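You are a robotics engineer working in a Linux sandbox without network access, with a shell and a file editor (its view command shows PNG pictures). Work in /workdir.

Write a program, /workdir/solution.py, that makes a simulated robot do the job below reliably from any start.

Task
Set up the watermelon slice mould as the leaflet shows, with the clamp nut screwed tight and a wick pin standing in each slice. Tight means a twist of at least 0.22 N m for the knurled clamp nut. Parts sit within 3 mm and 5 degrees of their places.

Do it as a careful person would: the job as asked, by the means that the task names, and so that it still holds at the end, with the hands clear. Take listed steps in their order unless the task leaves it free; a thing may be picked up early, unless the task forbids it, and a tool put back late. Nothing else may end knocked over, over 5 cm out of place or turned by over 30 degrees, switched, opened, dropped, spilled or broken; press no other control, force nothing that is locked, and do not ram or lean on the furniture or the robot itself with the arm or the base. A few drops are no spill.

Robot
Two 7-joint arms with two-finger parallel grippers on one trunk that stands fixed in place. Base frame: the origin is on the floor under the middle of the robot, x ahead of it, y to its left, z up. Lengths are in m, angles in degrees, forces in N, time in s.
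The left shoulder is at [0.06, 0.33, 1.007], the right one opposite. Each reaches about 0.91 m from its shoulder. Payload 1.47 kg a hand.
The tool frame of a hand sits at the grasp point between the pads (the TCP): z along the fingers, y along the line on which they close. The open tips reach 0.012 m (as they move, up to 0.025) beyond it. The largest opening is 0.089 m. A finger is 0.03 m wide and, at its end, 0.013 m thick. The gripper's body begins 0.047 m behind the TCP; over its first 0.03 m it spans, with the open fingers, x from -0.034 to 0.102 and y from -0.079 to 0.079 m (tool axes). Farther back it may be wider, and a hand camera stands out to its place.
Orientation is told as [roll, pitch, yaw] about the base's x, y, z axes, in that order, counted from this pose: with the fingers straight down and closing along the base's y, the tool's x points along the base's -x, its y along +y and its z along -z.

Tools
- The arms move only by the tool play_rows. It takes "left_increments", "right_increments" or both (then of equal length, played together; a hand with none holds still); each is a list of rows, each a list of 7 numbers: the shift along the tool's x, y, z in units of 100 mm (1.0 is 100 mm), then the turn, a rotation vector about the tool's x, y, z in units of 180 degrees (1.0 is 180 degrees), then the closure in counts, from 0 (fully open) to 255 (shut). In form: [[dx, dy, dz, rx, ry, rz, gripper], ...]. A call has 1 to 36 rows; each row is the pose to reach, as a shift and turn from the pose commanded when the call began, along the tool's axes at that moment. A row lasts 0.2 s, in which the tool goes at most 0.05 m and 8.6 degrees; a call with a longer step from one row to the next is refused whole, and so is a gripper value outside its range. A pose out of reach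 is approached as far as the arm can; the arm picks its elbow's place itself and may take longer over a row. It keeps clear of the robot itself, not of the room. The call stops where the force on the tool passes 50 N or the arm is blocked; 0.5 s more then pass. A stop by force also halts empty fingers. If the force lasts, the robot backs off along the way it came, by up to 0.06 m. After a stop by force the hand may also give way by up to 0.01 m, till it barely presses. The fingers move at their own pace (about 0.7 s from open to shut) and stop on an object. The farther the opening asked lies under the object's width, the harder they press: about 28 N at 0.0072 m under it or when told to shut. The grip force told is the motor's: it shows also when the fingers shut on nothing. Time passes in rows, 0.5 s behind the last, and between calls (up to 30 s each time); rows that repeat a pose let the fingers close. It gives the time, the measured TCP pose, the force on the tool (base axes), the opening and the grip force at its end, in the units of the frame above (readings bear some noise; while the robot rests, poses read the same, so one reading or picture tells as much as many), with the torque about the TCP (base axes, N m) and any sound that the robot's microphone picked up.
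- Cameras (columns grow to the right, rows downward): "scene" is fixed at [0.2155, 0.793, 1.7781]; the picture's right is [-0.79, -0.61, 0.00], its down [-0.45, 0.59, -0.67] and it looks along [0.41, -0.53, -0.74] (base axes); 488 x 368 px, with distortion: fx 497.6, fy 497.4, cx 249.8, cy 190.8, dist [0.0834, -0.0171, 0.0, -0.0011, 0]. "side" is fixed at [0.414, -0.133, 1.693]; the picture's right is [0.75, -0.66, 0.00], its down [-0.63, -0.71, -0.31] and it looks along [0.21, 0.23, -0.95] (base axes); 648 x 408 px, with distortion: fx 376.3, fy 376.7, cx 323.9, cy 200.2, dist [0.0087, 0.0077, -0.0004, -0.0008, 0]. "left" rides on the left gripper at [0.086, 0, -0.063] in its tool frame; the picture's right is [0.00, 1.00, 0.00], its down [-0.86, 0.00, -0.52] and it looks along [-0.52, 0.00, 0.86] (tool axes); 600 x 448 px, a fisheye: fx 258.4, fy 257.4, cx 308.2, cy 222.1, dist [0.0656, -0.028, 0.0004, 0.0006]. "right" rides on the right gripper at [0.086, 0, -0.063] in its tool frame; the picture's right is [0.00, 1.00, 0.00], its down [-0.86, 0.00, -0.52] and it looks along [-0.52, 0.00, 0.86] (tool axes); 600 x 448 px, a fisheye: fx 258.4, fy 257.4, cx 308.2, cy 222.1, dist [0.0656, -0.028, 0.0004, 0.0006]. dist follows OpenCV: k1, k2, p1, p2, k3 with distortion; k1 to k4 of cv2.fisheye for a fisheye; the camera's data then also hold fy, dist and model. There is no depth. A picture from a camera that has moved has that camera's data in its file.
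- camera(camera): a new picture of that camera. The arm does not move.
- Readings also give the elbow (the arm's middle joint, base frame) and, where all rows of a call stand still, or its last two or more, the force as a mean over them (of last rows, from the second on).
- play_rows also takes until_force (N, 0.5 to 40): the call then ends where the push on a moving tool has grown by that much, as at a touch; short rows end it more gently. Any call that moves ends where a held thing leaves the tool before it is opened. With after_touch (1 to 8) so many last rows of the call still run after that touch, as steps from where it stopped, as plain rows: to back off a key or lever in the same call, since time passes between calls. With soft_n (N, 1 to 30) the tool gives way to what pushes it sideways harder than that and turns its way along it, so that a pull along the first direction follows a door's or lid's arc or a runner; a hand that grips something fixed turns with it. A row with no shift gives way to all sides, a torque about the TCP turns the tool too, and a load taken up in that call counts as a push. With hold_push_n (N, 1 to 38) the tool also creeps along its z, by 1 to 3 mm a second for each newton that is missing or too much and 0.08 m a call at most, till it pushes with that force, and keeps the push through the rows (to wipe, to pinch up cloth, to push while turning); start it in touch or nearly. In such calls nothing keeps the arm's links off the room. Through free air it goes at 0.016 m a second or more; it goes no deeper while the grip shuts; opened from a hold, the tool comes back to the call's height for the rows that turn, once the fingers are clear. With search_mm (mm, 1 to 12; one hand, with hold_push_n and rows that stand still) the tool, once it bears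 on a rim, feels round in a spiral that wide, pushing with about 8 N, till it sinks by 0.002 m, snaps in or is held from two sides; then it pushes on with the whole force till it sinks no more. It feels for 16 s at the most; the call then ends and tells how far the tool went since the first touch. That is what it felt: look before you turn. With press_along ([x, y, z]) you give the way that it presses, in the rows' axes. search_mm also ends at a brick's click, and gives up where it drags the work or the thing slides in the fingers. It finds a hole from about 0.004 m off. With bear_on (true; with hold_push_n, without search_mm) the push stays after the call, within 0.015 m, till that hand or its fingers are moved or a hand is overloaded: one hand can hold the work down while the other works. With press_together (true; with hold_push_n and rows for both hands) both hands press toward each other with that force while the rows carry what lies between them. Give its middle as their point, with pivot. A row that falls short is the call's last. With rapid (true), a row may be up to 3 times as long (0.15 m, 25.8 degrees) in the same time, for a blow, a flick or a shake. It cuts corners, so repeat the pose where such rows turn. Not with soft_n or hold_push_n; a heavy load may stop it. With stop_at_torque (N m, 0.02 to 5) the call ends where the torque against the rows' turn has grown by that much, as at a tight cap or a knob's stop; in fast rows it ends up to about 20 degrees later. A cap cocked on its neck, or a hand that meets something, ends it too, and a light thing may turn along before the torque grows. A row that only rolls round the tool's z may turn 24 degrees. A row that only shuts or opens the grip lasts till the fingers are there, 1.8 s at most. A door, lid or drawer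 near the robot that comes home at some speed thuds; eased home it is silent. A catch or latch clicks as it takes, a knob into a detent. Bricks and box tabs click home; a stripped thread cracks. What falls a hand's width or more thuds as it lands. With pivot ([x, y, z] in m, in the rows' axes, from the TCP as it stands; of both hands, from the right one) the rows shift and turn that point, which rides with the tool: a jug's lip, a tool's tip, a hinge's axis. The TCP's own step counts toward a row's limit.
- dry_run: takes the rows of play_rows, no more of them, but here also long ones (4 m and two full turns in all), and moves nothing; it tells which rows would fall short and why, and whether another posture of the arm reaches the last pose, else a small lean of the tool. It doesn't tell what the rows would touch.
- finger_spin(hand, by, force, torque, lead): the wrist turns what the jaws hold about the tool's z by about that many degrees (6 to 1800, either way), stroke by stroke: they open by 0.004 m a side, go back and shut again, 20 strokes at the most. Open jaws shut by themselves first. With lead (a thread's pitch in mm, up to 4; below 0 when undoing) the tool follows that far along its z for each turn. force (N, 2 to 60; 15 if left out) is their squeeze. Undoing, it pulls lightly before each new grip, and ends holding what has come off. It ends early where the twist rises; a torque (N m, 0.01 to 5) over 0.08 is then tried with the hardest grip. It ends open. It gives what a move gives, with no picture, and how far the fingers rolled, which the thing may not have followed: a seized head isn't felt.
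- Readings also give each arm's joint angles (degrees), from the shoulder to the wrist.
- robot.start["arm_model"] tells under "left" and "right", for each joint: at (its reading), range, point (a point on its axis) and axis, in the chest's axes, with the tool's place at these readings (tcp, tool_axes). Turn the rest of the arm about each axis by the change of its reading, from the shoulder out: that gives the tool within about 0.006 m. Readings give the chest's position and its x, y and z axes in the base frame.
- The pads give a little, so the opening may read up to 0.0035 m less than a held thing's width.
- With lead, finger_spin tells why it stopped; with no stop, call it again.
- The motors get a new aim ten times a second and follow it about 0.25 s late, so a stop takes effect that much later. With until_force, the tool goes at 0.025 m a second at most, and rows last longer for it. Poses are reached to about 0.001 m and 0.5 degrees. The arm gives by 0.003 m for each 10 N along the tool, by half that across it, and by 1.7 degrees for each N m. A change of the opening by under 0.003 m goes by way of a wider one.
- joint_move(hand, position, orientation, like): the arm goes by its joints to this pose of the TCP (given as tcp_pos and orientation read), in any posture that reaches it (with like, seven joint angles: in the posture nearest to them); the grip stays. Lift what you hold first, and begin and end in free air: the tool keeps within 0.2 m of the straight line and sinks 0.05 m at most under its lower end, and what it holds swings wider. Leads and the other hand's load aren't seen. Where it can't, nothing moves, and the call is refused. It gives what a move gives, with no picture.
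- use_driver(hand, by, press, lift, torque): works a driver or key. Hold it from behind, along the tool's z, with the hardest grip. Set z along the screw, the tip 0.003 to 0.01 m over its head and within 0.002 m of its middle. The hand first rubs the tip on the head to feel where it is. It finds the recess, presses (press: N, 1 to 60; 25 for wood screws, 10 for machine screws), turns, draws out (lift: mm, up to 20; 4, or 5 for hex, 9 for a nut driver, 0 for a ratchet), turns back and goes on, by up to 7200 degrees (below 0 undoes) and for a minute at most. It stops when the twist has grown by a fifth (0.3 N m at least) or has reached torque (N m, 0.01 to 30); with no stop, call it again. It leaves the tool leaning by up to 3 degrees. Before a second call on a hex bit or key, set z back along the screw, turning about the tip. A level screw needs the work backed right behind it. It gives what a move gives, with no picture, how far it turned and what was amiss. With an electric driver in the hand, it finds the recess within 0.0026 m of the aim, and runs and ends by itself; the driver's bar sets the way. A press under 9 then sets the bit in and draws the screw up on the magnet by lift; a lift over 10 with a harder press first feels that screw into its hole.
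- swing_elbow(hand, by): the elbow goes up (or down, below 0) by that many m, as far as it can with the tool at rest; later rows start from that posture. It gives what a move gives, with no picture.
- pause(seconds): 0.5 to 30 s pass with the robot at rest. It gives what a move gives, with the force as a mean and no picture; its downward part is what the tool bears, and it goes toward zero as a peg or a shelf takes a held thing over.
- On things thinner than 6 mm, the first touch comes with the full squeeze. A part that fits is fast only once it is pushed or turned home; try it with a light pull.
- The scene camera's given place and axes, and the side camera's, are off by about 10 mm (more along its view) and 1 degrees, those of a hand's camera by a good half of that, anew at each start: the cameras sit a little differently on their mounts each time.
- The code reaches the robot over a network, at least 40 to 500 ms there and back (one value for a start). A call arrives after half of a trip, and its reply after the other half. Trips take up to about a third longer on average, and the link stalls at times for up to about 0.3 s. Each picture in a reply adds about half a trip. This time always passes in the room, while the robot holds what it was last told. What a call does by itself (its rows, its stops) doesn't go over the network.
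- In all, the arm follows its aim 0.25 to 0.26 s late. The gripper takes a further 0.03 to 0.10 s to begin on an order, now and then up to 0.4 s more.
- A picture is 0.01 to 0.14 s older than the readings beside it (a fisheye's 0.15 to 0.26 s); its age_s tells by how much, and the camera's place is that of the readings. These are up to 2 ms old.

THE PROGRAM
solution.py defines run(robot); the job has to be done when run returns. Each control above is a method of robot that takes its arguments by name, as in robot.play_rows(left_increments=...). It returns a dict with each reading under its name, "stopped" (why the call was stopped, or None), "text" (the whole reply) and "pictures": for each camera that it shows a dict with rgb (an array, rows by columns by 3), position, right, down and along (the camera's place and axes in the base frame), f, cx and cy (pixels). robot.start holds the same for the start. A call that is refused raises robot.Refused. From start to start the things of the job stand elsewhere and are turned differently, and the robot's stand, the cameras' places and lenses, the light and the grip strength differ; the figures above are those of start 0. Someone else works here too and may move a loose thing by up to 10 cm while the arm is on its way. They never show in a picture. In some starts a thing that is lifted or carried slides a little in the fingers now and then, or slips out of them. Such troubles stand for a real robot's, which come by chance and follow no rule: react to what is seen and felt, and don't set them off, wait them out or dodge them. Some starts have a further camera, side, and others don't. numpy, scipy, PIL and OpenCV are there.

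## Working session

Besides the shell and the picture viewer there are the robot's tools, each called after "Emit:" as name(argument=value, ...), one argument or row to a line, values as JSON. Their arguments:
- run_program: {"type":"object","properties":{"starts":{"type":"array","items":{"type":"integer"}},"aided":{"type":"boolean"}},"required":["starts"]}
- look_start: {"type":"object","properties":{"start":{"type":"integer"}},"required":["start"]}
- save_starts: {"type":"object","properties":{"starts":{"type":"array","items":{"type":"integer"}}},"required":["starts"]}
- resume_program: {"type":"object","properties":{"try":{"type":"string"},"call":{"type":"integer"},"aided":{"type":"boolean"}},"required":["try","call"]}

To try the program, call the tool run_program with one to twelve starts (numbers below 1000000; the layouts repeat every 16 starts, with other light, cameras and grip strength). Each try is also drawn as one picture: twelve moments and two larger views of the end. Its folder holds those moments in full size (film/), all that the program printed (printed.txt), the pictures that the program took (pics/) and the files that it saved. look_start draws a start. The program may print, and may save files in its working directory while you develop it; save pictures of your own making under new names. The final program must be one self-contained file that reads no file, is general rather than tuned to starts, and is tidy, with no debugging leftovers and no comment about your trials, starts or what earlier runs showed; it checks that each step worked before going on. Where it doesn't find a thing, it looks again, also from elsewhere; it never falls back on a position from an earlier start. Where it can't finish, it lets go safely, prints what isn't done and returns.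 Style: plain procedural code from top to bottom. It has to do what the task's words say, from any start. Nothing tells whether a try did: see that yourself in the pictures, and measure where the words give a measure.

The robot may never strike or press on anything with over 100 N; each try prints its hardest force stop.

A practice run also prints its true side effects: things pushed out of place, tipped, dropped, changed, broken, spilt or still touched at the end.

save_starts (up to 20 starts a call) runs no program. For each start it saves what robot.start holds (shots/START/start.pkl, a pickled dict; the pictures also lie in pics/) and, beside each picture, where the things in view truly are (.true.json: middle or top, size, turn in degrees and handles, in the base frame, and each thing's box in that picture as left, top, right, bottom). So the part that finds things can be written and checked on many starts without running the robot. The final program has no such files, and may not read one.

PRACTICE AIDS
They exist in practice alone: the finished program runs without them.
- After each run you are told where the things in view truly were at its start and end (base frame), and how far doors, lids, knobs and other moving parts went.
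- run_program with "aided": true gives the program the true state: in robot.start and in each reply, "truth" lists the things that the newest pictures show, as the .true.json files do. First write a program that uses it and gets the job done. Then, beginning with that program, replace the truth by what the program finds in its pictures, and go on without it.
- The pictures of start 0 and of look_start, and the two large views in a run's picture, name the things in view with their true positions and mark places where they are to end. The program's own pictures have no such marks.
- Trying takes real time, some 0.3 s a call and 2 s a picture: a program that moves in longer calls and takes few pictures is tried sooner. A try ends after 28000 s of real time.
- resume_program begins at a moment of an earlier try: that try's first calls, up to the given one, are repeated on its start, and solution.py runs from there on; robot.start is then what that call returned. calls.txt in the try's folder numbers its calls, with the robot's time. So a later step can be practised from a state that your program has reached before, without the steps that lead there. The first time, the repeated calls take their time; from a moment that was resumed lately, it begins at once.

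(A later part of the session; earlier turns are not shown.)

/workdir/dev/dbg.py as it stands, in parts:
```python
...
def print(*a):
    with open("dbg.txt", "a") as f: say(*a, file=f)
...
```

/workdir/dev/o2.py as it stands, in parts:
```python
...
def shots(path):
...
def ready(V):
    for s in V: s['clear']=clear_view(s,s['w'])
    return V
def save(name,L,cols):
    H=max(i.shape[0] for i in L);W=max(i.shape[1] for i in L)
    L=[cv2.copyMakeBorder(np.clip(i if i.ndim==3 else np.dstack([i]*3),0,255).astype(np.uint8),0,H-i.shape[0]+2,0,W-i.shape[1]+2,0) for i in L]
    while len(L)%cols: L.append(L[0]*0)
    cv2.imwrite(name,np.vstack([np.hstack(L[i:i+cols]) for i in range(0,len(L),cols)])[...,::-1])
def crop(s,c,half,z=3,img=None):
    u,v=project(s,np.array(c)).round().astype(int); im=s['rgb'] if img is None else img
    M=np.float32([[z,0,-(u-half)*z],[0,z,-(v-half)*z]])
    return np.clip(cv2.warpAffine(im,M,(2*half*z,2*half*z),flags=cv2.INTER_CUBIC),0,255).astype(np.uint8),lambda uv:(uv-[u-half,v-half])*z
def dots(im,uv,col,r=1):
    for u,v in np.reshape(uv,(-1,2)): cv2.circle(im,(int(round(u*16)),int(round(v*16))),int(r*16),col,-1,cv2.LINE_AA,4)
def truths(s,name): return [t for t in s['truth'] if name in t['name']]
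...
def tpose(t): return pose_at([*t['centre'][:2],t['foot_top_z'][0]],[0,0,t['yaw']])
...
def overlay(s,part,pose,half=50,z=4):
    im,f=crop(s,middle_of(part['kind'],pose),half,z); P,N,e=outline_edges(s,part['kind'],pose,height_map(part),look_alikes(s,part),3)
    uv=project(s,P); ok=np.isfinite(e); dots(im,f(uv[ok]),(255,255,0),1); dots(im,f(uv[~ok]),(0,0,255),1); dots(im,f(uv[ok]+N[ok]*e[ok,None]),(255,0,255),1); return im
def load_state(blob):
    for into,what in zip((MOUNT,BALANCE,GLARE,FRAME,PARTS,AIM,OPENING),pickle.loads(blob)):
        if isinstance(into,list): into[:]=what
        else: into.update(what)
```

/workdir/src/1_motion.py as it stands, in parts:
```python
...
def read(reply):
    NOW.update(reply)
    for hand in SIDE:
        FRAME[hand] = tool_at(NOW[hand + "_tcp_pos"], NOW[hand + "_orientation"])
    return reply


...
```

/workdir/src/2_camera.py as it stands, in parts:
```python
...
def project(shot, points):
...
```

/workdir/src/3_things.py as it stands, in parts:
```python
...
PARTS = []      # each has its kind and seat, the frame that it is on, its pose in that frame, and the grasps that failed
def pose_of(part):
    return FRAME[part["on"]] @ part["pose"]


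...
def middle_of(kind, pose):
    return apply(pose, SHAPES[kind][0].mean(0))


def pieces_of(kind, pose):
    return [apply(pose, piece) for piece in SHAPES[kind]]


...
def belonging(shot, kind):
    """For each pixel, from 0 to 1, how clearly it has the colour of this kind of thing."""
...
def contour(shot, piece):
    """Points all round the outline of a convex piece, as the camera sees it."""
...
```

View /workdir/runs/024_start403/film.png

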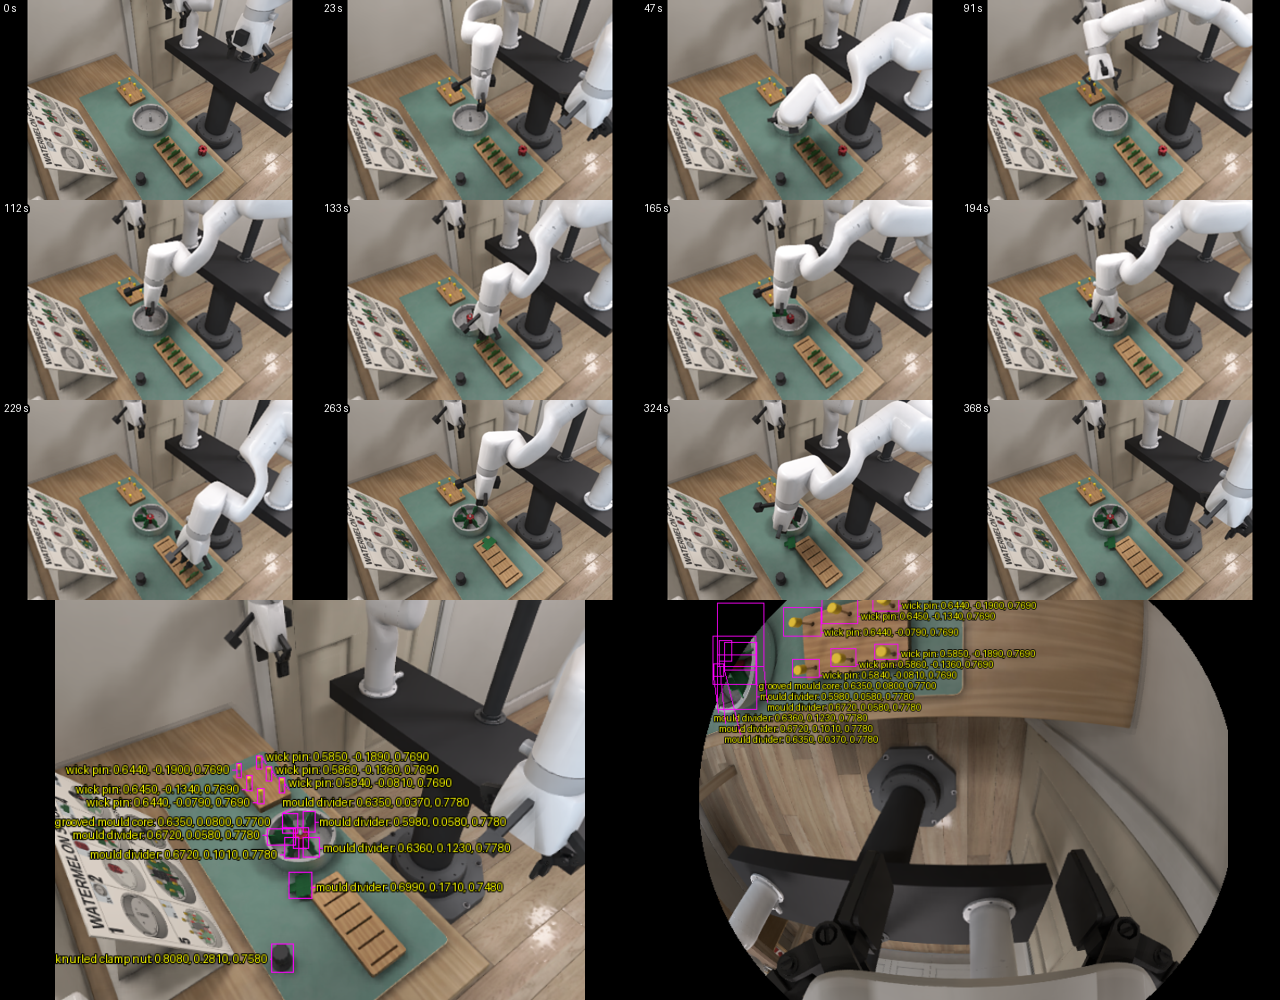

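```bash
cd /workdir && cat > dev/h1.py <<'E'
exec(open('dev/o2.py').read())
ims=[]
for run,kinds in (('024_start400',['core','divider','nut','pin']),('024_start406',['last']),('024_start407',['core','nut','pin'])):
    V=ready(shots(f'runs/{run}/log.pkl')); got={}
    for s in V:
        load_state(s['state']); held=[p for p in PARTS if p['on']==s['hand']]
        if held:
            k=held[0]['kind']
            if k in kinds and k not in got or kinds==['last']: got[k if kinds!=['last'] else 'last']=s
    for k,s in got.items():
        load_state(s['state']); p=[p for p in PARTS if p['on']==s['hand']][0]
        im,f=crop(s,middle_of(p['kind'],pose_of(p)),80,2)
        for piece in pieces_of(p['kind'],pose_of(p)): dots(im,f(project(s,contour(s,piece)))[::3],(255,0,255),0.7)
        ims.append(im)
save('v/h1.png',ims,4)
E
python3 dev/h1.py
```

```text
(no output)
```

View /workdir/v/h1.png

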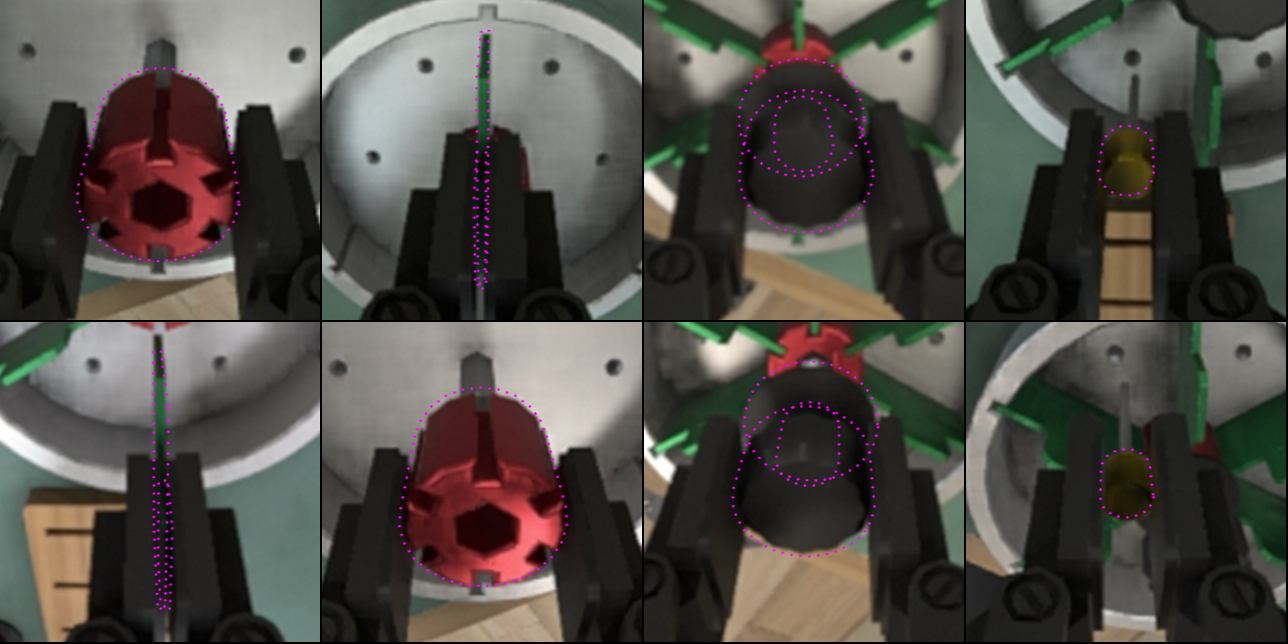

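```bash
cd /workdir && grep -v "pic " runs/024_start401/dbg.txt | head -22 | cut -c1-200; cat > dev/h2.py <<'E'
exec(open('dev/o2.py').read())
ims=[]
V=ready(shots('runs/024_start401/log.pkl'))
for s in V[-5:-1]:
    load_state(s['state']); p=PARTS[0]; t=truths(s,'core')[0]; pose=tpose(t)
    ims.append(overlay(s,p,pose,53,3))
for s in V[-5:-1]:
    load_state(s['state']); p=PARTS[0]; t=truths(s,'core')[0]; pose=tpose(t)
    ims.append(crop(s,middle_of('core',pose),53,3,np.dstack([belonging(s,'core')*255]*3))[0])
V=ready(shots('runs/024_start402/log.pkl'))
for s in V[12:16]:
    load_state(s['state']); t=truths(s,'core')[0]
    ims.append(crop(s,t['centre'],53,3)[0])
save('v/h1.png',ims,4)
E
python3 dev/h2.py; python3 - <<'E'
import pickle
L=pickle.load(open('/workdir/runs/024_start409/log.pkl','rb'))
for i in range(171,len(L)):
    t,r=L[i]; print(i,t,r.get('right_tcp_pos'),r.get('right_contact_force'),r.get('stopped'),[ (x['name'],x['centre']) for x in r.get('truth',[]) if 'pan' in x['name']], len(r['args'].get('right_increments',[])))
E
```

```text
rough [0.628 0.033 0.806]
  ## call 18 right hand out of reach, approached as far as the arm can: row 1
  elbow [3.4, 55.6, 21.9, 54.6, 17.2, 78.4, -117.4] [0.7 0.4 0.4]
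calibrated [0.6351 0.0301 0.7386] [0.6351 0.0302 0.7385] -0.023509126940478638
search core [0.6378 0.4125 0.7545] 0.8697674418604651
search nut [ 0.5427 -0.1281  0.7603] 0.9143838962900231
PLAN core 0 c29 t59 left pan [  0.  10. 116.] [  0.  10. 150.] [ 0. 15.] [0.6402 0.4167 0.7316]
  ## call 31 left hand out of reach, approached as far as the arm can: row 1
  elbow [57.1, 54.3, -21.2, 55.7, -16.3, 83.4, 114.2] [0.1 0.  0.3]
  match [140.] [0.5357]
   update core true-est [-1.2  1.6 -1.6] dyaw 0.0 tilt 0 est 0.1
PLAN core 0 c33 t97 left pan [ -0.  10. 270.] [  0.  10. 150.] [ 0. 15.] [0.6412 0.4164 0.7316]
  match [139.] [0.6547]
   update core true-est [-0.3 -1.6 -1.6] dyaw -0.3 tilt 0 est 0.0
PLAN core 0 c36 t104 left pan [ -0.  10. 150.] [  0.  10. 150.] [ 0. 15.] [0.6403 0.4196 0.7316]
  match [138.] [0.5362]
   update core true-est [-1.6  0.7 -1.5] dyaw -0.4 tilt 0 est 0.1
  match [170.] [0.4118]
Trying again: the core is not where it was
!! TROUBLE c42 t113 [([0.64, 0.418, 0.746], -90.0, 0)]
search core [0.6398 0.4179 0.7523] 0.835016835016835
PLAN core 0 c57 t145 left pan [ -0.  10. 114.] [  0.  10. 150.] [ 0. 15.] [0.64   0.4178 0.7314]
171 play_rows [0.6339, 0.0794, 0.8408] [0.1, -0.5, -0.6] stopped in row 2 (right hand): the force on the tool changed by as much as was asked; the commanded pose now lies on the row's line, as far along as the tool got [('slice mould pan', [0.635, 0.08, 0.768])] 3
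172 snap camera None None None [('slice mould pan', [0.635, 0.08, 0.768])] 0
173 play_rows [0.4697, -0.2765, 0.9806] [-0.4, 0.6, -1.2] None [('slice mould pan', [0.626, 0.069, 0.768])] 13
```

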